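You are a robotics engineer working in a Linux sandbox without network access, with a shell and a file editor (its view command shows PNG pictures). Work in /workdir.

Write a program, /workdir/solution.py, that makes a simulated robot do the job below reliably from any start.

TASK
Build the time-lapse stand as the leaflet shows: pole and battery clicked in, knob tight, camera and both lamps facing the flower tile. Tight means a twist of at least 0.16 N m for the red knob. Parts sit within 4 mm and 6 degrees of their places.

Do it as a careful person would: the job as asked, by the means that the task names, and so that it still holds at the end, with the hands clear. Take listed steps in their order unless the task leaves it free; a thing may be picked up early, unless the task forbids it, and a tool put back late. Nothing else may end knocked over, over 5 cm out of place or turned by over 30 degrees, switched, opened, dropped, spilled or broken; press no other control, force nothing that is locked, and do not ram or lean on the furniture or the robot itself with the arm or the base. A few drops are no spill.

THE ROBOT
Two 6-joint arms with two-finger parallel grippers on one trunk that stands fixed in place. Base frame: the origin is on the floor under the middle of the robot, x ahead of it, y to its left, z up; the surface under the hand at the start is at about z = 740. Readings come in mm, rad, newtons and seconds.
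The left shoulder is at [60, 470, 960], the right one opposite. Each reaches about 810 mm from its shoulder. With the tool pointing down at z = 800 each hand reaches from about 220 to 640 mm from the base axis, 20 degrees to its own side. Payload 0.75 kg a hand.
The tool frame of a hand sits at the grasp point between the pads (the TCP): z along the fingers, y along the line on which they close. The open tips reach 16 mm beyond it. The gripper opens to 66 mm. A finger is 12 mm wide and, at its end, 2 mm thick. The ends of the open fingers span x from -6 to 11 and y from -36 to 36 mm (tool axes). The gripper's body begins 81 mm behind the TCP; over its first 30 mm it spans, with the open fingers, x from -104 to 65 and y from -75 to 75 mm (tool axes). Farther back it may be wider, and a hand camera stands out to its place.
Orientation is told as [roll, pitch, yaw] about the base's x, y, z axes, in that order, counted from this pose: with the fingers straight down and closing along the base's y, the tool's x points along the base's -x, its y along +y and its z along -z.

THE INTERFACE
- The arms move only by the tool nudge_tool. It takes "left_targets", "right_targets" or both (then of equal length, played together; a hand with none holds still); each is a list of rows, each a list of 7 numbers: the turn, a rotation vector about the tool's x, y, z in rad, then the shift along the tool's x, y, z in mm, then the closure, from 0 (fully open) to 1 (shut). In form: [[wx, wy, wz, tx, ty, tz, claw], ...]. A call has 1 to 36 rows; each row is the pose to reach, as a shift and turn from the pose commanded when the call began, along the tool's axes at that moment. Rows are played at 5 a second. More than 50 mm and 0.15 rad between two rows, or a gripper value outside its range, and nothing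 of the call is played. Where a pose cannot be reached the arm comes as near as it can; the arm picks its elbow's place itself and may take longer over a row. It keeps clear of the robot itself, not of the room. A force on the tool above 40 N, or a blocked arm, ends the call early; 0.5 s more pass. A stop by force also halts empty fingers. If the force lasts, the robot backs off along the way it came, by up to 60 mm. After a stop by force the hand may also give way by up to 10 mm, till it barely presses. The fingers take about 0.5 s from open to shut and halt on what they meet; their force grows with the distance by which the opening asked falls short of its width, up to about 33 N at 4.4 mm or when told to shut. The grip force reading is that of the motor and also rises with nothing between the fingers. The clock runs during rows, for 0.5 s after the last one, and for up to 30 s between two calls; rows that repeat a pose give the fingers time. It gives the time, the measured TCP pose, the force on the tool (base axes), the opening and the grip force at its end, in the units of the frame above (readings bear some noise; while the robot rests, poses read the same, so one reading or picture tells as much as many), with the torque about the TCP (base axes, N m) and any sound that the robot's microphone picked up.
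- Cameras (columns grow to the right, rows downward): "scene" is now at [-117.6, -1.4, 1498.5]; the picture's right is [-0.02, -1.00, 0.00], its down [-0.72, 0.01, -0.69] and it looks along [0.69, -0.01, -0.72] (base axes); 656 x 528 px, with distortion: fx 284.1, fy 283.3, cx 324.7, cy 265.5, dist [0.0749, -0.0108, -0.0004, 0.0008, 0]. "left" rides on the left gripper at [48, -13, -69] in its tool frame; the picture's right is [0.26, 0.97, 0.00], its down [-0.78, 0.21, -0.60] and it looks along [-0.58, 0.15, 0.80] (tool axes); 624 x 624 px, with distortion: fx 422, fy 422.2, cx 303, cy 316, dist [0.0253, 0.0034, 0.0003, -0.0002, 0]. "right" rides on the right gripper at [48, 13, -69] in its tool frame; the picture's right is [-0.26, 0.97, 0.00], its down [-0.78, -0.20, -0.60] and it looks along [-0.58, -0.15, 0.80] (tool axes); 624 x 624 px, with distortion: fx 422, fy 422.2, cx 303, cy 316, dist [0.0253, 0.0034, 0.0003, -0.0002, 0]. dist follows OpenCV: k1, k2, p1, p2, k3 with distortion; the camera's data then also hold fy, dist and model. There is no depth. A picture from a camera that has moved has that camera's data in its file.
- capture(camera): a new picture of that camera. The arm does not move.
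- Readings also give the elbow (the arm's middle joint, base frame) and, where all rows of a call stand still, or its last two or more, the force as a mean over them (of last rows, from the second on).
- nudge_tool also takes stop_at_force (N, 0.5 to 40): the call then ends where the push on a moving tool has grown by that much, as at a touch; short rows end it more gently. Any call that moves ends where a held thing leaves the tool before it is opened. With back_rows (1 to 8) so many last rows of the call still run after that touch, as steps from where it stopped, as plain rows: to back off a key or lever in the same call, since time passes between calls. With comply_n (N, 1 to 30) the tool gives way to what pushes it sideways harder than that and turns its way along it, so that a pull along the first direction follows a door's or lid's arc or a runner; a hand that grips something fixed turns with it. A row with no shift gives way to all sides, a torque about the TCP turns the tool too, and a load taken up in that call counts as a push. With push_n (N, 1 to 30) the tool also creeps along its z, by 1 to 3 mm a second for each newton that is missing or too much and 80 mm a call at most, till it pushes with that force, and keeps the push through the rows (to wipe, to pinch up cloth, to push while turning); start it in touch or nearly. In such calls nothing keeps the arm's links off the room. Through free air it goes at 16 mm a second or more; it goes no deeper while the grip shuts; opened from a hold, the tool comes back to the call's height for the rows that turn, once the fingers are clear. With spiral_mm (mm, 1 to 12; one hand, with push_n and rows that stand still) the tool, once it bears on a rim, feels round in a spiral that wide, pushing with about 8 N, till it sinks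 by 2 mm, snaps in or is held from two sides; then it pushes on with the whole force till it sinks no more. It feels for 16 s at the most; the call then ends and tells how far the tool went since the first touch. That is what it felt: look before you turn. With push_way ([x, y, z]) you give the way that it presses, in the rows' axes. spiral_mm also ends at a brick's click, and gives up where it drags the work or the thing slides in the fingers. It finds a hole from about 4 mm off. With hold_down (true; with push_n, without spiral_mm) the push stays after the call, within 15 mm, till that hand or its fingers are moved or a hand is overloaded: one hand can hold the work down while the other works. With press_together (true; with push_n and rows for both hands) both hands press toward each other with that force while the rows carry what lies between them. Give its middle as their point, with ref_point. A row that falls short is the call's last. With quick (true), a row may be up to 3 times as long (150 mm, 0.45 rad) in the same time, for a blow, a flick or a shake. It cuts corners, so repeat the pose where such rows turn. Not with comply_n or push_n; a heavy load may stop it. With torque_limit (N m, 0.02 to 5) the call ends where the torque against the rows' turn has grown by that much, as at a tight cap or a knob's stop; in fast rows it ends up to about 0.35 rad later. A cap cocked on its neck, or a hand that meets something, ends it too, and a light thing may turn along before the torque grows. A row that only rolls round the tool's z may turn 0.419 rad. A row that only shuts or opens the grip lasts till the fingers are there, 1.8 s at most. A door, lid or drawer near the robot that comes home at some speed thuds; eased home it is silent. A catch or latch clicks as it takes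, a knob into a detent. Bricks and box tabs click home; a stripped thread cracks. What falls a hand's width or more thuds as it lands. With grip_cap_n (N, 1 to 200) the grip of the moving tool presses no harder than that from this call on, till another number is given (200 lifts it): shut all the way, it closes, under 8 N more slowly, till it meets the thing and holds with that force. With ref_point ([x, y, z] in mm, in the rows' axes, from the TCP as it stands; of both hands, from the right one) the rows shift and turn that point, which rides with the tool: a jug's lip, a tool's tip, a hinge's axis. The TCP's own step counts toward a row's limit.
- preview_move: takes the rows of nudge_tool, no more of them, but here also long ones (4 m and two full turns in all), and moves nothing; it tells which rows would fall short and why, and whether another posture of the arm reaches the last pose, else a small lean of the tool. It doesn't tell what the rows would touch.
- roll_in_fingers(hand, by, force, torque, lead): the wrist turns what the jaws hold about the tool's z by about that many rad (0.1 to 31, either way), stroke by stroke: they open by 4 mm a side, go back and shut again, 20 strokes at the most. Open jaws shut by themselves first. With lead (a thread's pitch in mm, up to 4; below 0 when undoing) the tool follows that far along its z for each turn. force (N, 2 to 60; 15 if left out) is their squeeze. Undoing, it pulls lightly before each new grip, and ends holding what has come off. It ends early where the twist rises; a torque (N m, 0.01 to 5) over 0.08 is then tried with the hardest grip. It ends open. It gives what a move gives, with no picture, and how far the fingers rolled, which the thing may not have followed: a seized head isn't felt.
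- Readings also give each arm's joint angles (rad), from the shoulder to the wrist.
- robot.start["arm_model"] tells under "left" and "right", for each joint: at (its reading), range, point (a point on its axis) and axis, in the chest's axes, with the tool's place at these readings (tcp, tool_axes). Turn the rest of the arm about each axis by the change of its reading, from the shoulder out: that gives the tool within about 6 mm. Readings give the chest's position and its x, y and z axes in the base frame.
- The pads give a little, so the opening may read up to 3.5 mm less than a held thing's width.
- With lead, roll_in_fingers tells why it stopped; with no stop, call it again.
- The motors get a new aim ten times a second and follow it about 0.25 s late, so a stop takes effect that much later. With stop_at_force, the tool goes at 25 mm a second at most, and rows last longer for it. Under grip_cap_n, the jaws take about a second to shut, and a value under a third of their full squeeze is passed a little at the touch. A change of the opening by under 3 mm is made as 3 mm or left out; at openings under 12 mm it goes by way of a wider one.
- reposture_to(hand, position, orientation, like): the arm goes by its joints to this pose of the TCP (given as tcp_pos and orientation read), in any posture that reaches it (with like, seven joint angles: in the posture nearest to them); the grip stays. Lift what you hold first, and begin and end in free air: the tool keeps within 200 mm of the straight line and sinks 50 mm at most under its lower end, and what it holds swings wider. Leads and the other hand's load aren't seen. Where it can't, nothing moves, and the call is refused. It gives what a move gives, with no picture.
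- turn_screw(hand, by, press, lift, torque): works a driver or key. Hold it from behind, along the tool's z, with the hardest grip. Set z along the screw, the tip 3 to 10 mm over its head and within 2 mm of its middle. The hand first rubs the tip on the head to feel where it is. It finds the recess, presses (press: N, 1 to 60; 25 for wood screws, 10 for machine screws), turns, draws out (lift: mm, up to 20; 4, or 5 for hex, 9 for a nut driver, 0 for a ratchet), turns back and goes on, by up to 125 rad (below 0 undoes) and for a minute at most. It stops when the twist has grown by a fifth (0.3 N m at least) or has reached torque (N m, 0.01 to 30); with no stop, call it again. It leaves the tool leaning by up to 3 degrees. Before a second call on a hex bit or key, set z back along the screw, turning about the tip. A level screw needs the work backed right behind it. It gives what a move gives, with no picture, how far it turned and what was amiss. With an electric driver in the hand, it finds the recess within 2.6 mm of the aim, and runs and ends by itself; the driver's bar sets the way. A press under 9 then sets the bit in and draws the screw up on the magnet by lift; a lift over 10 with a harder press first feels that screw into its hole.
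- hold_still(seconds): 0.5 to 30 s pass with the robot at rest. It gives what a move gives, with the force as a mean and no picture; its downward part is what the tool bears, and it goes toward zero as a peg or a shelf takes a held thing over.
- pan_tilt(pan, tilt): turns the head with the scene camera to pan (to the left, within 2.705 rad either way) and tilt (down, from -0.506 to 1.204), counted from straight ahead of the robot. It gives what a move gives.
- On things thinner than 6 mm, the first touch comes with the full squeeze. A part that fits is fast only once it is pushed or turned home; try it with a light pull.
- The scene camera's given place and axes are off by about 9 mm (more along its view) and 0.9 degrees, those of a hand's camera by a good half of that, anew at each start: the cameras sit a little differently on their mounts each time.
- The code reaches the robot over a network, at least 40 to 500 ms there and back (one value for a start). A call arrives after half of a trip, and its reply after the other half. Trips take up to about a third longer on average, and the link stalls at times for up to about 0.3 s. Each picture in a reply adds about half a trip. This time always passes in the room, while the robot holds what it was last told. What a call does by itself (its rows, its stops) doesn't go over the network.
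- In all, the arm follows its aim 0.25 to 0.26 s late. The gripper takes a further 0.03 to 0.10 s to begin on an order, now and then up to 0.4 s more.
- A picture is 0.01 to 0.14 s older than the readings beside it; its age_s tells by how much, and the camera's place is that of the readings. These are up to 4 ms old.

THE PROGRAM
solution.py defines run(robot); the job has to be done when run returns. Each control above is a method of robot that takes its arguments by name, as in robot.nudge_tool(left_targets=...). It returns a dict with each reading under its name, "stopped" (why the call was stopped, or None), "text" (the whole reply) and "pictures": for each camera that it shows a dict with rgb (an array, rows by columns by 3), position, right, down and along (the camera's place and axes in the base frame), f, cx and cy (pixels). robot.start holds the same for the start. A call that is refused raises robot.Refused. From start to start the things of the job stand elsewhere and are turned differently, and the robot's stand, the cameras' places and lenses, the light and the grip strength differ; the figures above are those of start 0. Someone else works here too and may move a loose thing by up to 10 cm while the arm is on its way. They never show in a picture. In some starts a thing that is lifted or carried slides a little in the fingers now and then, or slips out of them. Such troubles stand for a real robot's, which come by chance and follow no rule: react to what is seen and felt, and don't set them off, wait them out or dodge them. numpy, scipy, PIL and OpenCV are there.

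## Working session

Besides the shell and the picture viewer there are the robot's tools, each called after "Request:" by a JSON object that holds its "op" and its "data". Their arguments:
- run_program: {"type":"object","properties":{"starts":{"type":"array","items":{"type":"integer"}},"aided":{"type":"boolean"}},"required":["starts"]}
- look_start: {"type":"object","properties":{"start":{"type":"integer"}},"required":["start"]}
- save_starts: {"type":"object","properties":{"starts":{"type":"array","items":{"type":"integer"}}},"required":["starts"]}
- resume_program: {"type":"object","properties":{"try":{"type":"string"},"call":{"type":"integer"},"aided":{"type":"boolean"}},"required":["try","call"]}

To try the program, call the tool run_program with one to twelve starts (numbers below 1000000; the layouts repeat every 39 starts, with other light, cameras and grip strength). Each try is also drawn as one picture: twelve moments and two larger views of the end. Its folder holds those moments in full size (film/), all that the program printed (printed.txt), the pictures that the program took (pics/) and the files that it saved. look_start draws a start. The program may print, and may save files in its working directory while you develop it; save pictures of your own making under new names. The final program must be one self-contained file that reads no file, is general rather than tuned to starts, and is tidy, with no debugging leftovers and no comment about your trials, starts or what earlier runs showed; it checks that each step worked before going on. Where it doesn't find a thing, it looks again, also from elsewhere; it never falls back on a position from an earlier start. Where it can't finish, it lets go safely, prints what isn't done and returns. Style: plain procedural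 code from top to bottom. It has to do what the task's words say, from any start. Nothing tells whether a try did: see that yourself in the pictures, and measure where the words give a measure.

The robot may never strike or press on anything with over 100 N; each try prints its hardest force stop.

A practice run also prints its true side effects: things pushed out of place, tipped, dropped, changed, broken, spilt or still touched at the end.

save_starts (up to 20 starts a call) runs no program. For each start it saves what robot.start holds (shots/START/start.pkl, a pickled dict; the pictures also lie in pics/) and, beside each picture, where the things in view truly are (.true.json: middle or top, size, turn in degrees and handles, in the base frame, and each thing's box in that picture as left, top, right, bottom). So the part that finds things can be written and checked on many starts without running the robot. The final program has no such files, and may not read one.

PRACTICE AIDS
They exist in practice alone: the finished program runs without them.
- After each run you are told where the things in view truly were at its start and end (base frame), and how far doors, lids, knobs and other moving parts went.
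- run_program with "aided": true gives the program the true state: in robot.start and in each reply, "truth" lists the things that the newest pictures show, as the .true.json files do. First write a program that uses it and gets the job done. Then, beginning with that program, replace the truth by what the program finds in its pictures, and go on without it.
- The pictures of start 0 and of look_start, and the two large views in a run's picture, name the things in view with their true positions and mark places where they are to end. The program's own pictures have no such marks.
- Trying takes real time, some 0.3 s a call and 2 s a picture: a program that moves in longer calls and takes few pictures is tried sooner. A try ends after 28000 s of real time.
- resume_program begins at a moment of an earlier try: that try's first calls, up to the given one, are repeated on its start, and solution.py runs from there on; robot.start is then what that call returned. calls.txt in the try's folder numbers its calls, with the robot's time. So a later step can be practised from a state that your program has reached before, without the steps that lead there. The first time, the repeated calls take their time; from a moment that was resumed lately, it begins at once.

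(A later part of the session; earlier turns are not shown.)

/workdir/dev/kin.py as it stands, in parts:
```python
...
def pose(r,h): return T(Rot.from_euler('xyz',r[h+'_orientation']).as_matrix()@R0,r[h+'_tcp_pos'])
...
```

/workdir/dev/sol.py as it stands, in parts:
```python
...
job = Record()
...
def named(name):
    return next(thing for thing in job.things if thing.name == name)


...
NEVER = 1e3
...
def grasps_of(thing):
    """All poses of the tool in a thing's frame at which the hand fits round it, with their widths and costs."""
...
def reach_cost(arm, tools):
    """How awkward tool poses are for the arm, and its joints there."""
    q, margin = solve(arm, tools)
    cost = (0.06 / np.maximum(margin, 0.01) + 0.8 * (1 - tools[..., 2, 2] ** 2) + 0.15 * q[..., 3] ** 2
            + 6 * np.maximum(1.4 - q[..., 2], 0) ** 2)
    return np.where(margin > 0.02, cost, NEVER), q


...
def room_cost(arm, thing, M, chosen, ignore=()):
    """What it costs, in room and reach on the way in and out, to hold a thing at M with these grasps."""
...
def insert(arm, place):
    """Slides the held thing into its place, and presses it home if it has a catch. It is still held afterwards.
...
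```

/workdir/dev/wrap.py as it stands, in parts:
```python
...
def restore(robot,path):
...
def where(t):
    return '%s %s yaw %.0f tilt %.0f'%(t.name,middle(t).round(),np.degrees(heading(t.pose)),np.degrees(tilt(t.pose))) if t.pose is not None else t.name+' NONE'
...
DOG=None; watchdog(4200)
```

```bash
cd /workdir; cat dev/seg.sh; dev/seg.sh 060_start58 218 245 200; echo ------; dev/seg.sh 060_start56 378 440 200; ls runs/060_start60/ck*
```

```text
#!/bin/bash
# usage: seg.sh RUN from to
awk -v a=$2 -v b=$3 '{n=substr($1,2)+0; if(n>=a&&n<=b)print}' /workdir/runs/$1/log.txt | grep -v checkpoint | cut -c1-${4:-230} | sed "s/  */ /g; s/\[ /[/g; s/\.\([] ]\)/\1/g; s/(the readings are from after the stop)//; s/the commanded pose is now the measured one//"
[218] holder base 0.95 284 [0 0.1 0 -0.3 0.1 -0 ]
[218] sits? lamp 0.77 0.92 63.8
[218] sits lamp 0.77 63 [-0 0.3 0.4 -0.4 -0 -0.3]
[218] DONE lamp [245 -89 814] yaw 168 tilt 0
[219] travel left [-0.0, 3.0, -1.0, 3.0, 3.0, -6.0] [1.0, -1.0, 1.0, 1.0, 1.0, 1.0] [-0.5 0.6 -1.6]
[221] travel left [-5.0, 1.0, -5.0, 3.0, 10.0, -11.0] [-0.9449794342646358, 1.0, 1.0, 1.0, -1.0, -1.0] [-0.8 -0.8 0.4]
[222] plan lamp [483 244 753] yaw 116 tilt 84 9.22 l w18 z58 36>38 to [386 467]; l w18 z66 21>59 to [286 104]S
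[223] travel left [-1.0, 1.0, 0.0, -5.0, 5.0, -2.0] [1.0, 1.0, 1.0, 1.0, -1.0, -1.0] [-1.3 0.8 -0.7]
[224] seen lamp 0.94 138 [0.1 -0.9 -0.1 -0.1 -0.8 -0.6]
[225] settle [-0 -0.3 -0.4 0.2 -0.3 2 ] [-3.7 3.9 1.8]
[226] settle [-0.1 0.2 0 -0.5 0.4 -1.1] [-5.4 4.2 3.2]
[227] closed left 18.0 16.7 [-0.1 0.2 0 -0.5 0.4 -1.1]
[229] grip lamp 0.95 122 [-0.1 -0.6 0.1 1.2 0 -0.4]
[229] TROUBLE no free way for the left arm
[232] TROUBLE no free way for the left arm
[237] travel left [0.0, 7.0, -5.0, -3.0, 3.0, -2.0] [-1.0, 1.0, -1.0, -1.0, -1.0, 1.0] [0.2 -0.6 -1.3]
[238] grip lamp 0.99 122 [0 -0 -0 -0 -0 -0]
[239] settle [-0 -0.2 -0.2 0.5 0.4 1.2] [-5.8 0.7 3.1]
[242] put down lamp [-0 0.2 0.2 -1.1 -0.2 -1 ]
------
[378] holder base 0.87 148 [-0.1 0.2 -0 -0.4 -0.3 -0 ]
[378] sits? boom 0.91 0.92 199.78
[378] sits boom 0.91 199 [1.9 -0.3 0 0.5 1.3 -0.7]
[378] DONE boom [365 -71 919] yaw -174 tilt 0
[379] travel left [1.0, 6.0, -2.0, -5.0, 2.0, 4.0] [1.0, 1.0, -1.0, -1.0, -1.0, -1.0] [-0.2 -0.7 -1.9]
[381] travel left [-1.0, 10.0, -8.0, -7.0, 6.0, -6.0] [-1.0, -1.0, 1.0, 1.0, -1.0, -1.0] [0.5 -1.3 -1.8]
[382] plan knob [469 281 757] yaw -121 tilt 1 13.91 l w35 z26 0>0 to [323 165]; r w39 z27 37>37 to [519 -506]; r w35 z27 7>7 to [368 -103]S
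[383] travel left [-0.0, 9.0, -9.0, -6.0, 5.0, -2.0] [1.0, 1.0, -1.0, -1.0, 1.0, 1.0] [0.3 -1.3 -2 ]
[384] seen knob 0.97 80 [-0.4 0.2 -0.1 0.3 -0 0.2]
[385] settle [0.1 -0.3 -0.2 0.1 0.8 2.3] [1.1 -1 3.6]
[386] settle [0.1 -0.3 -0.1 -0.4 0.1 0.6] [1.7 -1.6 2.9]
[387] closed left 35.3 32.7 [0.1 -0.3 -0.1 -0.4 0.1 0.6]
[389] grip knob 0.91 68 [0 -1.2 0 -0.5 0.1 -0.8]
[390] travel left [1.0, 6.0, -5.0, -5.0, 8.0, 4.0] [-1.0, 1.0, 1.0, 1.0, -1.0, -1.0] [-0.4 0.2 -1.2]
[391] grip knob 0.95 68 [0 -0.2 -0 -0 0 0.1]
[392] settle [-0 -0.3 -0 -0.9 0.1 1.2] [2 -1.2 2.9]
[395] put down knob [0.1 0.3 0 0 0.2 -0.4]
[399] travel left [-0.0, -1.0, 6.0, 3.0, -4.0, -0.0] [-1.0, 1.0, -1.0, 1.0, 1.0, 1.0] [-0.1 0.8 -0.8]
[401] travel left [0.0, 5.0, -5.0, 2.0, 4.0, -2.0] [1.0, -1.0, 1.0, -1.0, -1.0, -1.0] [0.6 -0.3 -0.6]
[402] plan knob [324 165 758] yaw -82 tilt 0 11.5 r w39 z27 37>37 to [471 -215]; r w35 z27 7>7 to [368 -104]S
[403] TROUBLE no free way for the right arm
[408] travel left [-0.0, -1.0, -0.0, -1.0, 5.0, 5.0] [-1.0, 1.0, -1.0, -1.0, -1.0, -1.0] [-0.9 0 0.6]
[410] travel left [-3.0, 2.0, 2.0, -3.0, -2.0, 0.0] [-1.0, -1.0, 1.0, 1.0, -1.0, -1.0] [-1.7 -0.4 -1.2]
[411] plan knob [324 165 757] yaw -81 tilt 0 12.55 r w39 z27 37>37 to [361 -308]; r w35 z26 7>7 to [368 -104]S
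[412] TROUBLE no free way for the right arm
[417] travel left [-2.0, 1.0, -4.0, 5.0, 5.0, -2.0] [-1.0, 1.0, -1.0, -1.0, -1.0, -1.0] [-0.2 -0.3 0.5]
[419] travel left [-1.0, 1.0, 2.0, 3.0, 1.0, 1.0] [1.0, 1.0, -1.0, 1.0, 1.0, -1.0] [-0.8 0.7 -1.2]
[420] plan knob [324 165 758] yaw -82 tilt 1 10.75 l w35 z26 0>0 to [299 138]; r w35 z27 22>22 to [368 -104]S
[421] travel left [-0.0, 4.0, 2.0, 2.0, -1.0, -5.0] [-1.0, -1.0, 1.0, 1.0, -1.0, 1.0] [-0.7 1 -2 ]
[422] last fit 0.12 0.02 85.0
[422] TROUBLE the knob is not where it was
[427] travel left [1.0, 1.0, 1.0, -0.0, -1.0, 2.0] [-1.0, 1.0, -1.0, 1.0, 1.0, 1.0] [0.1 0.1 -0.4]
[429] travel left [-3.0, 1.0, -1.0, 10.0, -1.0, -14.0] [1.0, -1.0, 1.0, -1.0, -1.0, -1.0] [-0.1 0.2 -0.6]
[430] plan knob [370 199 756] yaw 106 tilt 1 13.11 l w35 z26 1>0 to [332 153]; r w35 z27 30>29 to [367 -103]S
[431] travel left [2.0, 3.0, 1.0, -2.0, -1.0, 6.0] [-1.0, 1.0, -1.0, 1.0, 1.0, 1.0] [0.2 0.8 -1.3]
[432] seen knob 0.96 80 [-0.5 1 -0.8 -0.6 -0.2 0.8]
[433] settle [0 -0.2 -0.1 0.5 -0.2 0.7] [1.5 -1.1 2.4]
[434] settle [-0.1 -0.1 0.1 0.4 -0.2 0.2] [0.7 -1 3.4]
[435] closed left 35.3 32.7 [-0.1 -0.1 0.1 0.4 -0.2 0.2]
[437] grip knob 0.9 67 [0 -1.3 -0 -0.9 0.1 -1.4]
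[438] travel left [-2.0, 0.0, 3.0, 1.0, -0.0, -3.0] [-1.0, 1.0, 1.0, -1.0, -1.0, 0.9907826093605863] [-1.1 0.4 -0.6]
[439] grip knob 0.92 67 [0 0.7 -0 -0.1 0 -0.2]
[440] settle [-0.1 -0.2 -0 0.9 -1.1 1.4] [2 -1.2 2.5]
runs/060_start60/ck_1000.pkl
runs/060_start60/ck_1026.pkl
runs/060_start60/ck_1054.pkl
runs/060_start60/ck_115.pkl
runs/060_start60/ck_150.pkl
runs/060_start60/ck_164.pkl
runs/060_start60/ck_191.pkl
runs/060_start60/ck_215.pkl
runs/060_start60/ck_241.pkl
runs/060_start60/ck_269.pkl
runs/060_start60/ck_297.pkl
runs/060_start60/ck_326.pkl
runs/060_start60/ck_354.pkl
runs/060_start60/ck_379.pkl
runs/060_start60/ck_404.pkl
runs/060_start60/ck_431.pkl
runs/060_start60/ck_638.pkl
runs/060_start60/ck_663.pkl
runs/060_start60/ck_692.pkl
runs/060_start60/ck_719.pkl
runs/060_start60/ck_747.pkl
runs/060_start60/ck_779.pkl
runs/060_start60/ck_807.pkl
runs/060_start60/ck_98.pkl
```

```bash
cd /workdir; dev/seg.sh 060_start60 436 665 170 | head -120
```

```text
[436] plan tile [281 -245 752] yaw -85 tilt 0 4.67 r w56 z21 7>7 to [276 52]S
[437] travel right [-0.0, 2.0, 2.0, -0.0, 5.0, -4.0] [-1.0, -1.0, 1.0, 1.0, -1.0, -1.0] [-1.6 -1.5 -0.8]
[438] seen tile 0.99 136 [-0.7 -2.6 0 0.4 0.7 -0.9]
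[439] settle [-0.2 -0.1 0.3 2 1.3 -1.2] [0.9 0.9 2.6]
[440] settle [0 -0.1 -0.1 0.7 0.5 0.2] [0.4 1.4 3.7]
[441] settle [0.2 0.1 -0 -0.4 0.5 1.3] [0.3 0.9 4 ]
[442] closed right 56 55.0 [0.2 0.1 -0 -0.4 0.5 1.3]
[444] grip tile 0.98 136 [-0 1.1 0 -0.5 -0.2 -1.7]
[445] travel right [-0.0, 7.0, -2.0, 1.0, 3.0, -0.0] [1.0, 1.0, 1.0, 0.0765898959590181, -1.0, 0.3171375369571674] [-0.5 -0.8 -3.2]
[446] grip tile 1.0 136 [-0 0 -0 0 0 -0.1]
[446] holder base 0.93 162 [-0 0.1 0 0 0.1 -0 ]
[454] hover 3 [0.2 0.1 0.2 0.3 0.6 -0.7]
[455] sunk {} 2.3 [-0.1 -0.1 -0.1 -0.1 -0.2 -2.3] [-1.9 -5.5 8.6] [0 0 0] [0 0 0]
[456] nudge_tool {'push_n': 2, 'spiral_mm': 3} | the right went: [-0.2, 0.7, -0.3]
[456] sunk {'spiral_mm': 3} 2.5 [-1.3 -0.6 1.4 0.6 -0.7 -2.5] [6.1 18.6 2 ]
[457] sunk {} 2.6 [-1.4 -0.6 1.6 0.7 -0.6 -2.6] [1.2 10.2 4.7]
[461] grip tile 0.99 139 [0 1.8 0.1 -0.3 0 -0.3]
[461] holder base 0.89 158 [-0 0.1 0 -0.1 -0.1 -0 ]
[465] hover 1 [0.1 -0.1 -0 0.3 0 0.3]
[466] sunk {} 0.8 [0.3 0 0.4 1.1 2.2 -0.8] [-0.6 0.3 7.8] [1 1 0] [-0.1 -0.1 0 ]
[470] grip tile 0.99 142 [0 1 0 -0.2 0 -0 ]
[470] holder base 0.88 164 [-0 0 0 -0 -0 -0.1]
[474] hover 1 [-0.2 0.2 -0.1 -0.6 -0.4 -1.2]
[475] sunk {} 1.2 [0.5 -0.4 0.3 2.7 0.8 -1.2] [-1 -0.9 9.8] [1.5 -0.5 0 ] [-0 0.5 0 ]
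[479] grip tile 0.99 142 [0 -0.2 0 0 0 -0 ]
[479] holder base 0.9 152 [-0 0 -0 -0.1 -0.1 0.3]
[491] hover 5 [-0.4 0.2 -0.3 0 -0.9 -2.5]
[492] sunk {} 2.5 [0.5 -0.2 0.5 -0.4 0.4 -2.5] [0.1 -1.8 8.8] [-1 1 0] [0.6 1.2 0 ]
[493] nudge_tool {'push_n': 2, 'spiral_mm': 3} | the right went: [0.5, -0.1, 0.0]
[493] sunk {'spiral_mm': 3} 2.4 [0.3 0.3 -1 -0.1 -0.1 -2.4] [5.6 6.7 4.4]
[494] sunk {} 2.4 [0.2 0.3 -1 -0.1 -0.2 -2.4] [6.1 5.3 3.8]
[498] grip tile 0.98 144 [0 1.6 -0 -0.4 -0 -0 ]
[498] holder base 0.91 156 [-0 0 -0 -0.1 -0 0.1]
[504] hover 2 [0.2 -0.1 0 0.3 -0.5 -3.4]
[505] sunk {} 1.8 [0.5 -0.2 -0 1.1 0.2 -1.8] [0.2 0.9 3 ] [1 -1.5 0 ] [0.9 0.9 0 ]
[509] grip tile 0.99 144 [-0 -0 -0 -0 -0 0.1]
[509] holder base 0.9 155 [-0 0 0 -0.1 -0 -0.2]
[517] hover 3 [0.1 -0.1 0.2 -0.5 -0 -0.4]
[518] sunk {} 2.1 [0.5 -0.1 -0.3 0.3 -1.8 -2.1] [2.1 3.7 8.7] [0 -2 0] [0.9 1.7 0 ]
[522] grip tile 0.98 144 [0 -0 0 0 0 -0]
[522] holder base 0.89 157 [-0 0 -0 -0 -0.1 -0.2]
[526] hover 1 [0 -0 0.2 0.9 0.1 1.1]
[527] sunk {} 0.5 [0.5 -0.1 0 -4.3 -1.4 -0.5] [2 1.5 8.5] [-2 -0.5 0 ] [1.1 1.8 0 ]
[528] nudge_tool {'push_n': 2, 'spiral_mm': 3} | the right went: [1.2, -0.7, -0.8]
[528] sunk {'spiral_mm': 3} 1.4 [-1 -0 0.7 2.9 2.5 -1.4] [-4.1 -8.5 5.1]
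[529] sunk {} 1.4 [-0.8 -0.1 0.2 3 2.7 -1.4] [-2.4 -3.1 5.8]
[533] grip tile 0.99 144 [0 -0.7 0 0.3 0 -0.7]
[533] holder base 0.9 156 [0 0 0 -0 0 -0.1]
[539] hover 2 [-0 0.1 0 0.4 1.1 2.1]
[540] sunk {} 1.2 [0.5 -0 0.1 -1.6 -1.3 -1.2] [-2 -3.2 9.1] [-2 -0.5 0 ] [-0.1 1.4 0 ]
[544] grip tile 0.99 143 [-0 -0.5 0 0.1 0 -0.1]
[544] holder base 0.9 155 [0 0 -0 -0.1 0 -0.3]
[548] hover 1 [-0.1 0.1 0.1 -0.5 -0.6 2.6]
[549] sunk {} 0.7 [0.9 -0.4 -0.1 -0.4 3.1 -0.7] [0.7 -0.6 7 ] [-1.5 1.5 0 ] [0.1 1 0 ]
[553] grip tile 0.99 144 [0 0.2 0 -0.1 -0 0 ]
[553] holder base 0.92 152 [-0 0 0 0 -0 0]
[557] hover 1 [0.4 -0.2 -0 0 -0.5 0.6]
[558] sunk {} 1.0 [0.2 -0 0.2 -1.9 1.2 -1 ] [2.9 4 7.7] [-2 1 0] [0.6 1.8 0 ]
[559] nudge_tool {'push_n': 2, 'spiral_mm': 3} | the right went: [5.0, -1.4, -0.2]
[559] sunk {'spiral_mm': 3} 1.0 [-1.1 0.3 -1.1 -3.3 0.1 -1 ] [-6.7 -10.5 6.6]
[560] sunk {} 1.0 [-1.1 0.3 -1 -3.5 0.2 -1 ] [-3.3 -6.1 3.9]
[564] grip tile 1.0 142 [-0 -0.8 0.1 0.2 0 -0.3]
[564] holder base 0.87 162 [0 0 -0 -0.1 0 -0 ]
[570] hover 2 [-0.2 0 0 -1 -0.4 -1.1]
[571] sunk {} 0.8 [0.2 -0.1 0.3 2 -2.6 -0.8] [-5.5 -10.3 6.4] [2 -1 0] [0.7 1.9 0 ]
[575] grip tile 0.99 140 [-0 -0.5 0 0.1 0 -0.1]
[575] holder base 0.9 153 [-0 0 -0 -0.1 0 -0 ]
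[583] hover 3 [-0.4 0.3 0 -0.3 -0.7 -3.6]
[584] sunk {} 1.0 [0.6 -0.4 -0.2 1.9 -0.3 -1 ] [-1.8 -3.7 9.1] [2 -1 0] [0.7 1.1 0 ]
[588] grip tile 0.99 140 [0 -0 0 0 0 -0]
[588] holder base 0.9 152 [-0 0 0 -0 -0 0.1]
[590] hover 0 [0.2 -0.2 0.1 0.1 0.5 1.9]
[591] sunk {} 0.7 [0.2 0 0.4 -2.9 -0.8 -0.7] [-1.1 -4.4 7 ] [-2.5 0 0 ] [0.6 1.4 0 ]
[592] nudge_tool {'push_n': 2, 'spiral_mm': 3} | the right went: [2.4, -1.6, -0.6]
[592] sunk {'spiral_mm': 3} 1.5 [0.1 -0.7 1 0.7 2.6 -1.5] [0.1 5.8 8.4]
[593] sunk {} 1.3 [0.2 -0.5 0.1 0.7 2.6 -1.3] [-0.4 3 6.1]
[597] grip tile 0.99 136 [0 -1.3 -0 0.4 -0 -0.4]
[597] holder base 0.89 161 [-0 0 0 -0 -0 -0]
[601] hover 1 [0.2 -0.2 0.1 1 0.3 3.7]
[602] sunk {} 0.7 [0.2 -0.2 0.1 -1.5 0.9 -0.7] [-0.1 -0.8 7.5] [-0.5 1.5 0 ] [0.4 1 0 ]
[606] grip tile 0.98 137 [0 0 0 0 0 -0]
[606] holder base 0.91 153 [0 0 -0 -0 0 -0.1]
[608] hover 0 [-0 -0.2 -0.2 0.7 0.1 1.8]
[609] sunk {} 0.5 [0.2 0.1 -0.1 -1.2 -3.2 -0.5] [-2.1 -4.4 5.7] [-1 -2.5 0 ] [-0.1 0.7 0 ]
[613] grip tile 0.99 136 [-0 -0.2 -0 0 -0 0 ]
[613] holder base 0.91 154 [-0 0 -0 -0 -0 0.1]
[619] hover 2 [-0.2 0.2 -0.4 0.1 -0.9 0.2]
[620] sunk {} 0.5 [0.5 -0.2 0.5 0.2 2.4 -0.5] [-2.8 -5.3 6.6] [0 1.5 0 ] [-0.2 0.4 0 ]
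[621] nudge_tool {'push_n': 2, 'spiral_mm': 3} | the right went: [-0.6, -2.7, -0.5]
[621] sunk {'spiral_mm': 3} 1.0 [-0.4 -0.6 2 0.5 0.5 -1 ] [-2.4 0.7 3.2]
[622] sunk {} 0.9 [-0.3 -0.5 1.8 0.4 0.6 -0.9] [-1 2.7 5.4]
[624] TROUBLE the tile would not go into its place
[630] travel right [-1.0, -0.0, 1.0, 1.0, 2.0, -1.0] [-1.0, 1.0, 1.0, -1.0, -1.0, 1.0] [-0.4 -0.8 -0.2]
[631] grip tile 0.82 138 [0 0.4 -0 -0.3 0 0.2]
[632] settle [0.1 -0.3 0.2 -0.1 1.5 1.1] [0.8 1.7 2.1]
[635] put down tile [-0.4 0.6 -0.2 -1.3 -3 -1.2]
[639] travel right [-1.0, 0.0, 3.0, -0.0, -7.0, 2.0] [1.0, -1.0, -1.0, -1.0, 1.0, -1.0] [0.4 -0.1 -1.1]
[641] travel right [0.0, -2.0, 10.0, 4.0, -3.0, 7.0] [1.0, 1.0, -1.0, -1.0, 1.0, -1.0] [-1.1 -1.1 -1.1]
[642] plan tile [322 -209 752] yaw -26 tilt 0 5.24 r w56 z21 7>7 to [276 52]S
[643] travel right [-0.0, 7.0, -3.0, 0.0, 5.0, 1.0] [-1.0, -1.0, 1.0, 1.0, -1.0, 1.0] [-0.8 -0.5 -2 ]
[644] seen tile 0.99 136 [-2 -1.5 -0 -0 -0 -1 ]
[645] settle [-0.2 -0.4 0 1.2 1.6 1.6] [1.2 0.5 3.4]
[646] settle [0.2 0.2 0.2 0.5 -0.4 0.3] [1.5 0.1 2.5]
[647] settle [-0 -0.2 -0.3 0.5 -0.8 -0.5] [0.7 1 3.4]
[648] closed right 56 55.0 [-0 -0.2 -0.3 0.5 -0.8 -0.5]
[650] grip tile 0.94 136 [-0.1 1.9 0.1 -0.4 -0.1 -1.5]
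[651] travel right [-2.0, 0.0, 3.0, 2.0, 2.0, -5.0] [1.0, 1.0, 1.0, 0.09183095562077881, -1.0, 0.24480866315601446] [0.3 -1.6 -1 ]
[652] grip tile 1.0 136 [-0 0.1 0 0 0 -0.1]
[652] holder base 0.86 171 [-0.1 0 0 0 0.1 -0 ]
[654] hover 0 [-0 -0 -0.1 0.7 0.8 0.9]
[655] sunk {} 4.3 [0 -0 0.1 -0.4 -0.4 -4.3] [-0.3 -2.7 7.6] [0 0 0] [0 0 0]
[658] grip tile 1.0 136 [0 -0.4 -0 -0.2 -0.1 0.2]
[658] in? [0.1 -0.5 0.1 0.1 -1 -4.3]
[659] pressed tile False -0.21
[663] holder base 0.89 205 [-0.2 -0.1 0 0.2 -0.3 0 ]
[663] sits? tile 0.98 0.25 108.8
[663] sits tile 0.98 108 [-0.1 0.7 0.1 -0.7 -0.8 -0.3]
[663] DONE tile [276 53 767] yaw -91 tilt 0
[664] travel left [1.0, 2.0, 2.0, -0.0, -0.0, -1.0] [1.0, 1.0, -1.0, -1.0, -1.0, -1.0] [-0.7 0.5 -1.8]
```

```bash
cd /workdir; cat > /tmp/t1.py <<'E'
import sys,os; sys.path.insert(0,'/workdir/dev'); os.chdir('/tmp')
from wrap import *
import wrap
for ck in (241,326,354,379):
    restore(None,'/workdir/runs/060_start60/ck_%d.pkl'%ck)
    class R: 
        n=0
        def trace(s,*a): pass
    job.robot=R()
    print('==',ck)
    for t in job.things: print('  ',where(t), None if t.pose is None else t.pose[:3,3].round(1))
    for name in('weight','battery'):
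        t=named(name); g=grasps_of(t); arm=job.arms[0]
        ch=np.flatnonzero((t.pose@g.poses)[:,2,2]<-0.35)
        rc=reach_cost(arm,t.pose@g.poses[ch])[0]
        ch=ch[rc<NEVER]
        c=room_cost(arm,t,t.pose,ch)
        print(name,len(ch),(c<NEVER).sum(),np.sort(c)[:4])
        for ig in job.things:
            if ig is not t and ig.pose is not None:
                c2=room_cost(arm,t,t.pose,ch,[ig])
                if (c2<NEVER).sum()!=(c<NEVER).sum(): print('    without',ig.name,(c2<NEVER).sum(),np.sort(c2)[:2])
wrap.DOG.cancel()
E
timeout 300 python /tmp/t1.py
```

```text
== 241
   base [318.  52. 763.] yaw -91 tilt 0 [317.7  52.3 739.7]
   lamp board [408. 303. 752.] yaw -92 tilt 1 [407.8 302.5 742.3]
   boom board [ 393. -225.  747.] yaw -93 tilt 0 [ 393.4 -224.6  738.7]
   leaflet [743.  21. 872.] yaw -93 tilt 0 [742.6  21.  739.4]
   battery [415. 345. 756.] yaw 105 tilt 91 [432.  349.6 756.8]
   knob [295. 215. 757.] yaw 71 tilt 1 [295.1 214.8 744.6]
   tile [ 280. -246.  752.] yaw -84 tilt 2 [ 280.2 -245.9  744.1]
   camera [ 575. -118.  757.] yaw 146 tilt 1 [ 574.7 -117.4  738.8]
   boom [ 517. -439.  759.] yaw -52 tilt 0 [ 541.9 -419.   740. ]
   pole [518. 107. 752.] yaw 137 tilt 91 [526.1  20.7 753.6]
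   lamp [601. 344. 747.] yaw -158 tilt 83 [621.1 293.1 747.1]
   lamp [495. 495. 749.] yaw 34 tilt 83 [464.3 539.7 748.8]
   weight [324. 388. 755.] yaw 160 tilt 0 [324.4 387.9 745.2]
weight 169 0 [1000. 1000. 1000. 1000.]
    without lamp board 116 [0.45 0.45]
battery 137 0 [1000. 1000. 1000. 1000.]
    without lamp board 108 [0.45 0.45]
== 326
   base [317.  52. 763.] yaw -91 tilt 0 [316.9  52.4 739.6]
   lamp board [405. 304. 752.] yaw -93 tilt 1 [404.5 303.6 742. ]
   boom board [ 393. -225.  747.] yaw -93 tilt 0 [ 393.  -225.2  738.7]
   leaflet [743.  21. 872.] yaw -93 tilt 0 [742.6  21.  739.4]
   battery [414. 345. 757.] yaw 105 tilt 92 [431.2 349.4 757. ]
   knob [295. 215. 757.] yaw 72 tilt 1 [294.7 214.7 745. ]
   tile [ 280. -246.  752.] yaw -84 tilt 1 [ 280.1 -246.   744.5]
   camera [ 575. -118.  757.] yaw 146 tilt 1 [ 574.7 -117.4  738.8]
   boom [ 517. -439.  759.] yaw -52 tilt 0 [ 541.9 -419.   740. ]
   pole [512. 121. 753.] yaw -144 tilt 90 [497.8  34.9 753. ]
   lamp [600. 345. 748.] yaw -158 tilt 82 [620.6 294.2 747.7]
   lamp [448. 494. 750.] yaw 81 tilt 82 [393.9 501.9 748.9]
   weight [324. 388. 755.] yaw 161 tilt 0 [324.2 388.5 745.1]
weight 168 0 [1000. 1000. 1000. 1000.]
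    without lamp board 114 [0.45 0.45]
battery 139 0 [1000. 1000. 1000. 1000.]
    without lamp board 107 [0.45 0.45]
== 354
   base [316.  53. 762.] yaw -90 tilt 0 [316.4  53.2 739.4]
   lamp board [405. 304. 752.] yaw -93 tilt 1 [404.8 303.9 741.7]
   boom board [ 393. -225.  747.] yaw -93 tilt 0 [ 393.  -225.2  738.7]
   leaflet [743.  21. 872.] yaw -93 tilt 0 [742.6  21.  739.4]
   battery [414. 344. 756.] yaw 105 tilt 90 [430.9 348.8 755.9]
   knob [295. 215. 757.] yaw 72 tilt 1 [294.8 214.9 745. ]
   tile [ 280. -246.  752.] yaw -84 tilt 1 [ 280.1 -246.   744.5]
   camera [ 575. -118.  757.] yaw 146 tilt 1 [ 574.7 -117.4  738.8]
   boom [ 517. -439.  759.] yaw -52 tilt 0 [ 541.9 -419.   740. ]
   pole [512. 121. 753.] yaw -144 tilt 90 [497.8  34.9 753. ]
   lamp [600. 345. 748.] yaw -158 tilt 82 [620.9 295.  747.4]
   lamp [529. 495. 750.] yaw 126 tilt 82 [484.8 462.9 748.9]
   weight [324. 388. 755.] yaw 161 tilt 0 [324.1 388.2 745.1]
weight 170 0 [1000. 1000. 1000. 1000.]
    without lamp board 116 [0.45 0.45]
battery 137 0 [1000. 1000. 1000. 1000.]
    without lamp board 107 [0.45 0.45]
== 379
   base [316.  53. 762.] yaw -90 tilt 0 [316.4  53.2 739.4]
   lamp board [404. 303. 751.] yaw -93 tilt 1 [403.6 303.3 740.9]
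   boom board [ 393. -225.  747.] yaw -93 tilt 0 [ 393.  -225.2  738.7]
   leaflet [743.  21. 872.] yaw -93 tilt 0 [742.6  21.  739.4]
   battery [415. 345. 756.] yaw 105 tilt 91 [432.2 349.4 756.4]
   knob [295. 215. 757.] yaw 72 tilt 0 [294.8 214.9 745.1]
   tile [ 280. -246.  752.] yaw -84 tilt 1 [ 280.1 -246.   744.5]
   camera [ 575. -118.  757.] yaw 146 tilt 1 [ 574.7 -117.4  738.8]
   boom [ 517. -439.  759.] yaw -52 tilt 0 [ 541.9 -419.   740. ]
   pole [512. 121. 753.] yaw -144 tilt 90 [497.8  34.9 753. ]
   lamp [600. 345. 748.] yaw -157 tilt 82 [621.5 294.7 747.5]
   lamp [530. 495. 749.] yaw 126 tilt 82 [486.4 462.7 748.1]
   weight [354. 497. 750.] yaw 178 tilt 0 [353.9 497.1 740. ]
weight 163 101 [0.58 0.58 0.58 0.58]
    without lamp board 105 [0.58 0.58]
    without battery 102 [0.58 0.58]
    without lamp 102 [0.58 0.58]
battery 137 3 [   1.95    2.      2.23 1000.  ]
    without lamp board 107 [0.45 0.45]
```

```bash
cd /workdir; for d in runs/058* runs/059* runs/060*; do echo "$(basename $d) $(awk '/plan tile/{p=1} /DONE tile/{p=0} p&&/closed/{printf "miss %s ", $NF; f=1} p&&f&&/grip tile/{printf "dz %s ",$NF; f=0} p&&/sunk \{\}/{printf "s%s ",$4}' $d/log.txt | tr -d ']' | cut -c1-150)"; done
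```

```text
058_start13 miss -0.1 dz -0.5 s2.5 
058_start2 miss 0.8 dz 0.3 s2.0 
058_start42 miss  dz -0.6 s4.5 
058_start45 miss 0.2 dz -1.4 s4.2 
058_start47 miss 0.6 dz -0.1 s3.8 
058_start57 miss 0.1 dz -0.9 s4.6 
058_start69 miss -1.3 dz -0.8 s3.9 
058_start77 miss -0.2 dz -0.3 s1.4 
059_start39 miss -0.4 dz  s4.1 
059_start48 miss -1.3 dz -0.6 miss  dz -0.7 s3.8 
059_start50 miss -0.7 dz -0.2 s2.1 
059_start51 miss 0.4 dz -0.8 s2.4 
059_start53 miss -0.7 dz -0.4 s4.8 
059_start54 miss -0.3 dz -0.1 s4.1 
059_start55 miss 1.1 dz -0.1 s4.8 
059_start69 miss 0.3 dz -1.1 s3.9 
060_start56 miss -0.2 dz -0.5 s2.3 
060_start58 miss -0.1 dz -0.8 s5.0 
060_start59 miss 0.5 dz 0.1 s4.6 
060_start60 miss 1.3 dz -1.7 s2.3 s2.6 s0.8 s1.2 s2.5 s2.4 s1.8 s2.1 s0.5 s1.4 s1.2 s0.7 s1.0 s1.0 s0.8 s1.0 s0.7 s1.3 s0.7 s0.5 s0.5 s0.9 miss -0.5 dz -1.5 s4.3 
060_start61 miss  dz -0.3 s2.8 
060_start62 miss 0.9 dz -0.6 s1.2 
060_start63 miss -0.4 dz -0.8 s4.3 
060_start64 miss 0.1 dz -0.1 miss 1.1 dz -0.8 s4.4 
```

```bash
cd /workdir; cat src/60_finding.py src/66_tracking.py
```

```text
# ---------------------------------------------------------------- finding things by colour and shape

# Against the table's colour: log(red / green), log(blue / green), their spreads, least and most log brightness.
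COLOURS = np.array([(0.05, 0.0, 0.11, 0.11, -5, -0.45), (0.07, -0.04, 0.04, 0.06, -0.45, 2),
                    (0.74, -0.72, 0.2, 0.35, -2, 2), (1.15, -0.1, 0.4, 0.2, -3, 2), (-0.17, -0.13, 0.07, 0.08, -2, 0.3),
                    (0.06, -0.07, 0.13, 0.13, 0.2, 2), (0.25, -0.34, 0.1, 0.14, -1.1, 1),
                    (0.08, -0.05, 0.045, 0.06, -0.1, 2), (0, 0, 0.04, 0.05, -0.6, 0.5)], np.float32)
CELL = 3.0
CORNER = np.array([150, -620, TABLE])
CELLS = (415, 230)
LEVELS = np.r_[0:48:4, 48:190:9]
# The ways in which a thing may lie, as turns from upright.
FLAT = [EYE]
RESTS = {
    'base': FLAT, 'lamp board': FLAT, 'boom board': FLAT, 'leaflet': FLAT,
    'battery': [EYE, turn(X, np.pi / 2), turn(Y, np.pi / 2)],
    'tile': [EYE, turn(X, np.pi / 2)],
    'lamp': [EYE, turn(X, 1.43), turn(X, -np.pi / 2), turn(Y, 1.4), turn(Y, -1.4)],
    'pole': [EYE, turn(X, np.pi / 2)],
    'boom': [EYE, turn(X, 2.95), turn(Y, np.pi / 2), turn(Y, -np.pi / 2)],
    'knob': [EYE, turn(X, np.pi), turn(X, np.pi / 2), turn(X, 0.92)],
    'camera': [EYE, turn(X, np.pi), turn(X, np.pi / 2), turn(X, 0.6), turn(Y, 0.45), turn(Y, np.pi / 2)],
    'weight': [EYE, turn(X, np.pi / 2)],
}


def named(name):
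    return next(thing for thing in job.things if thing.name == name)


def chroma(view):
    logs = np.log(cv2.blur(view.image, (3, 3)) + 2)
    return np.dstack([logs[..., 0] - logs[..., 1], logs[..., 2] - logs[..., 1], logs[..., 1]])


def learn_table_colour(arm, views):
    """The table's colour in this arm's camera: the commonest greyish colour on the table's plane."""
    P = np.c_[grid(np.arange(330, 620, 6), np.arange(-560, 560, 6)), [TABLE] * 49 * 187]
    seen = []
    for view in views:
        C = apply(inv(view.pose), P)
        pixels = project(view, C)
        seen.append(sample(chroma(view), pixels[in_picture(view, pixels) & unhidden(C, blockers(view, ())[:1])]))
    seen = np.concatenate(seen)
    seen = seen[norm(seen[:, :2] - [-0.05, 0.03]) < 0.16]
    arm.table_colour = np.median(seen[seen[:, 2] > np.percentile(seen[:, 2], 85) - 0.4], 0)


def tints(view):
    """The view's colours against that of the table."""
    if 'tints' not in view.maps:
        c = chroma(view) - view.arm.table_colour
        table = c[..., 2][(norm(c[..., :2]) < 0.035) & (np.abs(c[..., 2]) < 0.45)]
        c[..., 2] -= np.median(table) if len(table) > 8000 else 0
        view.maps['tints'] = c.astype(np.float16)
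    return view.maps['tints'].astype(np.float32)


def likeness(c, colour):
    a, b, spread_a, spread_b, low, high = np.moveaxis(COLOURS[colour], -1, 0)
    off = ((c[..., 0] - a) / spread_a) ** 2 + ((c[..., 1] - b) / spread_b) ** 2
    return np.clip(np.minimum(c[..., 2] - low, high - c[..., 2]) / 0.2 + 0.5, 0, 1) / (1 + off * off)


def skin_score(thing, result):
    """How well the surface of a fitted thing has its colours. A part of no colour must not have the main one."""
    shape, values = thing.shape, [[0.0]]
    for part in result.parts:
        local = inv(part.view.pose) @ part.pose
        eye, C = inv(local)[:3, 3], apply(local, shape.skin)
        pixels = project(part.view, C)
        seen = ((shape.skin_normals * unit(eye - shape.skin)).sum(1) > 0.3) & in_picture(part.view, pixels)
        seen &= ~hidden(shape, eye, shape.skin + 0.3 * shape.skin_normals) & unhidden(C, part.shapes)
        if seen.any():
            plain = shape.skin_colours[seen] == NONE
            colours = np.where(plain, shape.colour, shape.skin_colours[seen])
            like = likeness(sample(tints(part.view), pixels[seen]), colours)
            values.append(np.where(plain, 0.7 - 0.7 * like, like))
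    return np.concatenate(values).mean()


def silhouette(view, solids):
    """The pixels that solids cover, each given with its pose in the camera's frame."""
    mask = np.zeros(view.image.shape[:2], np.uint8)
    for solid, M in solids:
        C = apply(M, solid.rings.reshape(-1, 3))
        if C[:, 2].max() > 5:
            pixels = np.clip(project(view, np.c_[C[:, :2], np.maximum(C[:, 2], 5)]), -5000, 5000)
            cv2.fillConvexPoly(mask, cv2.convexHull(pixels.round().astype(np.int32)), 1)
    return cv2.dilate(mask, np.ones((5, 5), np.uint8))


def evidence(views, colour, ignore):
    """For each cell of the space over the table, how many of the views that see it show this colour there.

    What a known thing of that colour explains counts against it.
    """
    sums = np.zeros((len(LEVELS), *CELLS, 2), np.float32)
    for view in views:
        shapes = blockers(view, ignore)
        clear = 1 - silhouette(view, [(s, shapes[0][1]) for s in shapes[0][0].solids])
        known = silhouette(view, [(s, M) for shape, M in shapes[1:] for s in shape.solids
                                  if s.colour == colour or colour in (METAL, WHITE) and shape.colour in (WHITE, PAPER)])
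        like = likeness(tints(view), colour)
        both = np.dstack([like * clear * (1 - known), clear * (1 - 0.6 * known)]).astype(np.float32)
        to_camera = inv(view.pose)[:3]
        for k, height in enumerate(LEVELS):
            H = view.K @ np.c_[to_camera[:, :2] * CELL, to_camera @ np.r_[CORNER + height * Z, 1]]
            layer = cv2.warpPerspective(both, H, CELLS[::-1], flags=cv2.INTER_LINEAR | cv2.WARP_INVERSE_MAP)
            layer[H[2, 0] * np.arange(CELLS[1]) + H[2, 1] * np.arange(CELLS[0])[:, None] + H[2, 2] < 40] = 0
            sums[k] += layer
    return sums[..., 0] / (sums[..., 1] + 0.25), sums[..., 1]


def look_up(volume, P):
    column, row = np.moveaxis(np.round((P[..., :2] - CORNER[:2]) / CELL).astype(int), -1, 0)
    layer = np.searchsorted((LEVELS[1:] + LEVELS[:-1]) / 2, P[..., 2] - TABLE)
    return volume[layer, row.clip(0, CELLS[0] - 1), column.clip(0, CELLS[1] - 1)]


def surface_height(P, ignore=()):
    """The height of the table, board or base top under each point."""
    height = np.full(P.shape[:-1], TABLE)
    for thing in job.things:
        if thing.pose is not None and thing.name in ('base', 'lamp board', 'boom board') and thing not in ignore:
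            inside = (np.abs(apply(inv(thing.pose), np.c_[P[..., :2], height]))[:, :2] < thing.shape.half[:2]).all(1)
            height[inside] = TABLE + (20 if thing.name == 'base' else 6)
    return height


def resting(shape, rest):
    """The pose of a shape that lies on z = 0 in this way, with its middle over the origin."""
    M = rest @ shift(-shape.middle)
    return shift(-apply(M, shape.corners)[:, 2].min() * Z) @ M


def surround(shape, M):
    """Points beside a shape at M, level with its inside, in its own frame."""
    P = apply(M, np.concatenate([P for _, P in shape.filling]))
    around = (P[:, None] + apply(turn(Z, np.arange(8) * np.pi / 4), 13 * X)).reshape(-1, 3)
    gap = np.min([outside(shape, apply(inv(M), around + up * Z)) for up in (-12, 0, 12)], 0)
    return apply(inv(M), some(around[gap > 4], 50))


def colour_score(shape, volumes, M, ring):
    inside = sum(look_up(volumes[c], apply(M, P)).sum(-1) for c, P in shape.filling)
    inside = inside / sum(len(P) for _, P in shape.filling)
    return inside - 0.6 * look_up(volumes[shape.colour], apply(M, ring)).mean(-1)


def guesses(thing, volumes, near, reach):
    """The poses at which the thing's colours are best found, a few for each way of lying."""
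    shape, size = thing.shape, norm(thing.shape.half[:2])
    step = np.clip(size / 11, 4, 12)
    places = grid(np.arange(220, 830, step), np.arange(-560, 560, step), [0])
    places = places[norm(places[:, :2] - near[:2]) < reach]
    places[:, 2] = surface_height(places, [thing])
    for other in job.things:
        if other.name == 'leaflet' and other.pose is not None and other is not thing:
            places = places[(np.abs(apply(inv(other.pose), places))[:, :2] > other.shape.half[:2]).any(1)]
    found = []
    for rest in RESTS[thing.name]:
        M = resting(shape, rest)
        ring = surround(shape, M)
        core = apply(M, dict(shape.filling)[shape.colour]).mean(0)
        like = look_up(volumes[shape.colour], places + core[2] * Z)
        likely = places[np.argsort(-like)[:min(700, (like > 0.25).sum())]]
        if not len(likely):
            continue
        angles = np.arange(0, 2 * np.pi, np.pi / 15)
        poses = (shift(likely)[:, None] @ turn(Z, angles) @ shift(-core * [1, 1, 0]) @ M).reshape(-1, 4, 4)
        scores = np.concatenate([colour_score(shape, volumes, part, ring) for part in np.array_split(poses, 8)])
        for _ in range(4):
            best = poses[scores.argmax()]
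            centre = apply(best, shape.middle)
            scores[(norm(apply(poses, shape.middle) - centre) < 0.4 * size)
                   & (np.abs(rotvec(poses @ inv(best))[:, 2]) < 0.7)] = -1
            for spread in (1.0, 0.5):
                steps = job.random.normal(size=(150, 6)) * [0, 0, 0.1, step, step, 2] * spread
                tries = twist(steps, centre) @ best
                values = colour_score(shape, volumes, tries, ring)
                best = tries[values.argmax()]
            found.append((values.max(), best))
    return sorted(found, key=lambda g: -g[0])


def best_views(thing, M, views, count):
    """The views that show the most of a thing at M from the nearest."""
    P = apply(M, some(thing.shape.points, 40))

    def worth(view):
        C = apply(inv(view.pose), P)
        seen = in_picture(view, project(view, C)) & (C[:, 2] > 20) & unhidden(C, blockers(view, [thing]))
        return seen.mean() ** 2 / norm(C).mean()
    return sorted(views, key=worth, reverse=True)[:count]


def slid(thing, M, views, reach, swing):
    """M, slid by up to reach and turned by up to swing on the table till its edges match best."""
    for step, span, angle in ((8, reach, swing), (3, 10, 0.05)):
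        edges = [(v, sharp_edges(thing.shape, inv(v.pose) @ M, v, blockers(v, [thing])[:step < 8], 80)) for v in views]
        places = np.arange(-span, span + 1, step)
        moves = grid([0], [0], np.arange(-angle, angle + 1e-6, step / 190), places, places, [0])
        poses = twist(moves, apply(M, thing.shape.middle)) @ M
        match = [sum(len(e[0]) * edge_match(v, *e, inv(v.pose) @ part) for v, e in edges if len(e[0]))
                 + np.zeros(len(part)) for part in np.array_split(poses, len(poses) // 3000 + 1)]
        M = poses[np.concatenate(match).argmax()]
    return M


def spun(thing, centre, views):
    """For each way of lying, the pose near centre at which the edges match best."""
    floor = np.r_[centre[:2], surface_height(centre[None], [thing])]
    moves = shift(grid(*[np.arange(-24, 25, 3)] * 2, [0]))
    for rest in RESTS[thing.name]:
        found = []
        for angle in np.arange(0, 2 * np.pi, np.pi / 14):
            M = shift(floor) @ turn(Z, angle) @ resting(thing.shape, rest)
            edges = [(v, sharp_edges(thing.shape, inv(v.pose) @ M, v, blockers(v, [thing])[:1], 60)) for v in views]
            match = sum(edge_match(v, *e, inv(v.pose) @ moves @ M) for v, e in edges if len(e[0]) > 20)
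            found.append((np.max(match), moves[np.argmax(match)] @ M))
        yield from [M for _, M in sorted(found, key=lambda f: -f[0])[:2]]


def search(thing, views, near=np.zeros(3), reach=2000):
    """Looks for a thing in the views. Gives the best fit, with its quality between 0 and 1, or None."""
    shape, large = thing.shape, RESTS[thing.name] is FLAT
    volumes = {c: evidence(views, c, [thing])[0] for c, _ in shape.filling}
    found = guesses(thing, volumes, near, reach)
    top = max([0.1] + [value for value, _ in found])
    starts = [M for value, M in found[:12] if value > 0.45 * top]
    if thing.name == 'leaflet':
        starts = [on_table(740, y, -np.pi / 2) for y in (-160, 0, 160)]
    elif large:
        starts = [M @ turn(Z, k * np.pi / 2) for M in starts[:1] for k in range(4)]

    def examine(M):
        chosen = best_views(thing, M, views, 4)
        if large:
            M = slid(thing, M, chosen, *((100, 0.5) if thing.name == 'leaflet' else (56, 0.34)))
        spread = [0.004, 0.004, 0.15, 12, 12, 1] if large else [0.25] * 3 + [8] * 3
        result = fit(shape, M, chosen, spread, [thing], (7, 5, 3, 2, 1.2, 1))
        result.colour = max(0.0, colour_score(shape, volumes, result.pose, surround(shape, result.pose)))
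        sunk = TABLE - apply(result.pose, shape.corners)[:, 2].min()
        shown = min(1.0, result.amount / (0.12 * len(shape.points) * len(chosen)))
        result.skin = skin_score(thing, result)
        result.quality = (result.score * (shown * (result.skin + 0.05)) ** 0.5 * (0.7 if sunk > 7 else 1)
                          * ((result.colour + 0.05) / (top + 0.05)) ** 0.25)
        return result

    if thing.name == 'pole' and named('lamp board').pose is not None:
        best = examine(named('lamp board').pose @ shift([-45, 70, 6]))
        if best.score > 0.55 and tilt(best.pose) < 0.1:
            return best
    best = max(map(examine, starts), key=lambda f: f.quality, default=None)
    if best is not None and best.score < 0.82 and not large:
        more = spun(thing, best.centre, best_views(thing, best.pose, views, 3))
        best = max([best, *map(examine, more)], key=lambda f: f.quality)
    return best


def lights_side(battery, views):
    """Turns the battery's pose so that its lights are on top. Tells whether the views show which side that is."""
    patch = np.c_[grid(np.arange(-21, 22, 1.5), np.arange(-7.5, 8, 1.5)), [36] * 29 * 11]
    flipped = battery.pose @ shift(36 * Z) @ turn(X, np.pi)
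    votes = [0.0]
    for sign, M in ((1, battery.pose), (-1, flipped)):
        for view in views:
            local = inv(view.pose) @ M
            C = apply(local, patch)
            facing = -local[:3, 2] @ unit(C.mean(0))
            seen = in_picture(view, project(view, C)) & unhidden(C, blockers(view, [battery]))
            if facing > 0.35 and seen.all():
                red = sample(tints(view), project(view, C))[:, 0]
                lights = np.abs(patch[:, :2]).max(1) < 15
                dip = np.median(red) - np.percentile(red[lights & (np.abs(patch[:, 1]) < 5)], 8)
                votes.append(sign * facing * 300 / norm(C.mean(0)) * np.clip((dip - 0.17) / 0.12, -1, 2))
    if sum(votes) < 0:
        battery.pose = flipped
    return abs(sum(votes)) > 0.6
# ---------------------------------------------------------------- keeping track of things

def root_of(thing):
    return thing if thing.seat is None else root_of(thing.seat)


def riders(thing):
    """All that is built on a thing."""
    return [t for other in job.things if other.seat is thing for t in [other] + riders(other)]


def remeasure(thing, views, spread=(0.06, 3.0)):
    """Like measure, but where the fit is poor it also starts from places round about."""
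    was, best = thing.pose, measure(thing, views, spread)
    for angle in LOBES:
        if best is not None and best.score > 0.83:
            break
        thing.pose = shift(7 * level(angle)) @ was
        result = measure(thing, views, spread)
        if result is not None and (best is None or result.score > best.score + 0.02):
            best = result
    thing.pose = was
    return best


def refresh(views, besides):
    """Corrects the poses of the loose things that these views show."""
    for thing in job.things:
        if thing.pose is not None and thing.seat is None and thing not in besides and thing.name != 'leaflet':
            result = measure(thing, views, (0.04, 2.0))
            if result is not None and result.score > 0.75 and result.amount > 0.12 * len(thing.shape.points):
                place_at(thing, result.pose)


def find(thing):
    """Searches for a thing: round its last place, then from ever more places over the table."""
    built = [(t, inv(thing.pose) @ t.pose) for t in riders(thing)]
    was, thing.last = thing.pose, thing.last if thing.pose is None else middle(thing)
    others = sorted(grid([380, 600], [0, 280, -280]), key=lambda spot: norm(spot - thing.last[:2]))
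    for t in [thing] + [t for t, _ in built]:
        t.pose = None
    views = []
    try:
        for spot in [thing.last[:2], *others]:
            target = np.r_[spot, TABLE + 15]
            views = views[-6:] + look_round(free_arm(target), target, 430 if built else 340, 3)
            result = search(thing, views, target, 230)
            if result is None or result.score < 0.5:
                continue
            thing.pose = result.pose
            close = look_round(free_arm(result.centre), result.centre, 400 if built else 230, 2)
            result = best_fit(thing, close + views[-3:], close)
            if result is not None:
                thing.pose = result.pose
                refresh(close, [thing])
                return close
            thing.pose = None
        raise Trouble('the %s is not to be seen' % thing.name)
    finally:
        if thing.pose is None and thing.name == 'base':
            thing.pose = was
        for t, local in built:
            t.pose = None if thing.pose is None else thing.pose @ local


def best_fit(thing, views, close):
    """The fit of a thing in close views; where it is poor, the best one that a search near by gives."""
    best = measure(thing, close)
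    if (best is None or best.score < 0.82) and not riders(thing):
        was, result = thing.pose, search(thing, views, middle(thing), 70)
        if result is not None:
            thing.pose = result.pose
            result = measure(thing, close)
            thing.pose = was
        if result is not None and (best is None or result.score > best.score + 0.03):
            best = result
    return best


def inspect(thing):
    """Looks closely at a thing and at what lies round it, or searches for it. Gives the views."""
    if thing.pose is not None:
        large = RESTS[thing.name] is FLAT
        views = look_round(free_arm(middle(thing)), middle(thing), 330 if large else 220, 2)
        result = remeasure(thing, views) if large else best_fit(thing, views, views)
        if result is not None:
            place_at(thing, result.pose)
            refresh(views, [thing])
            return views
    return find(thing)
```

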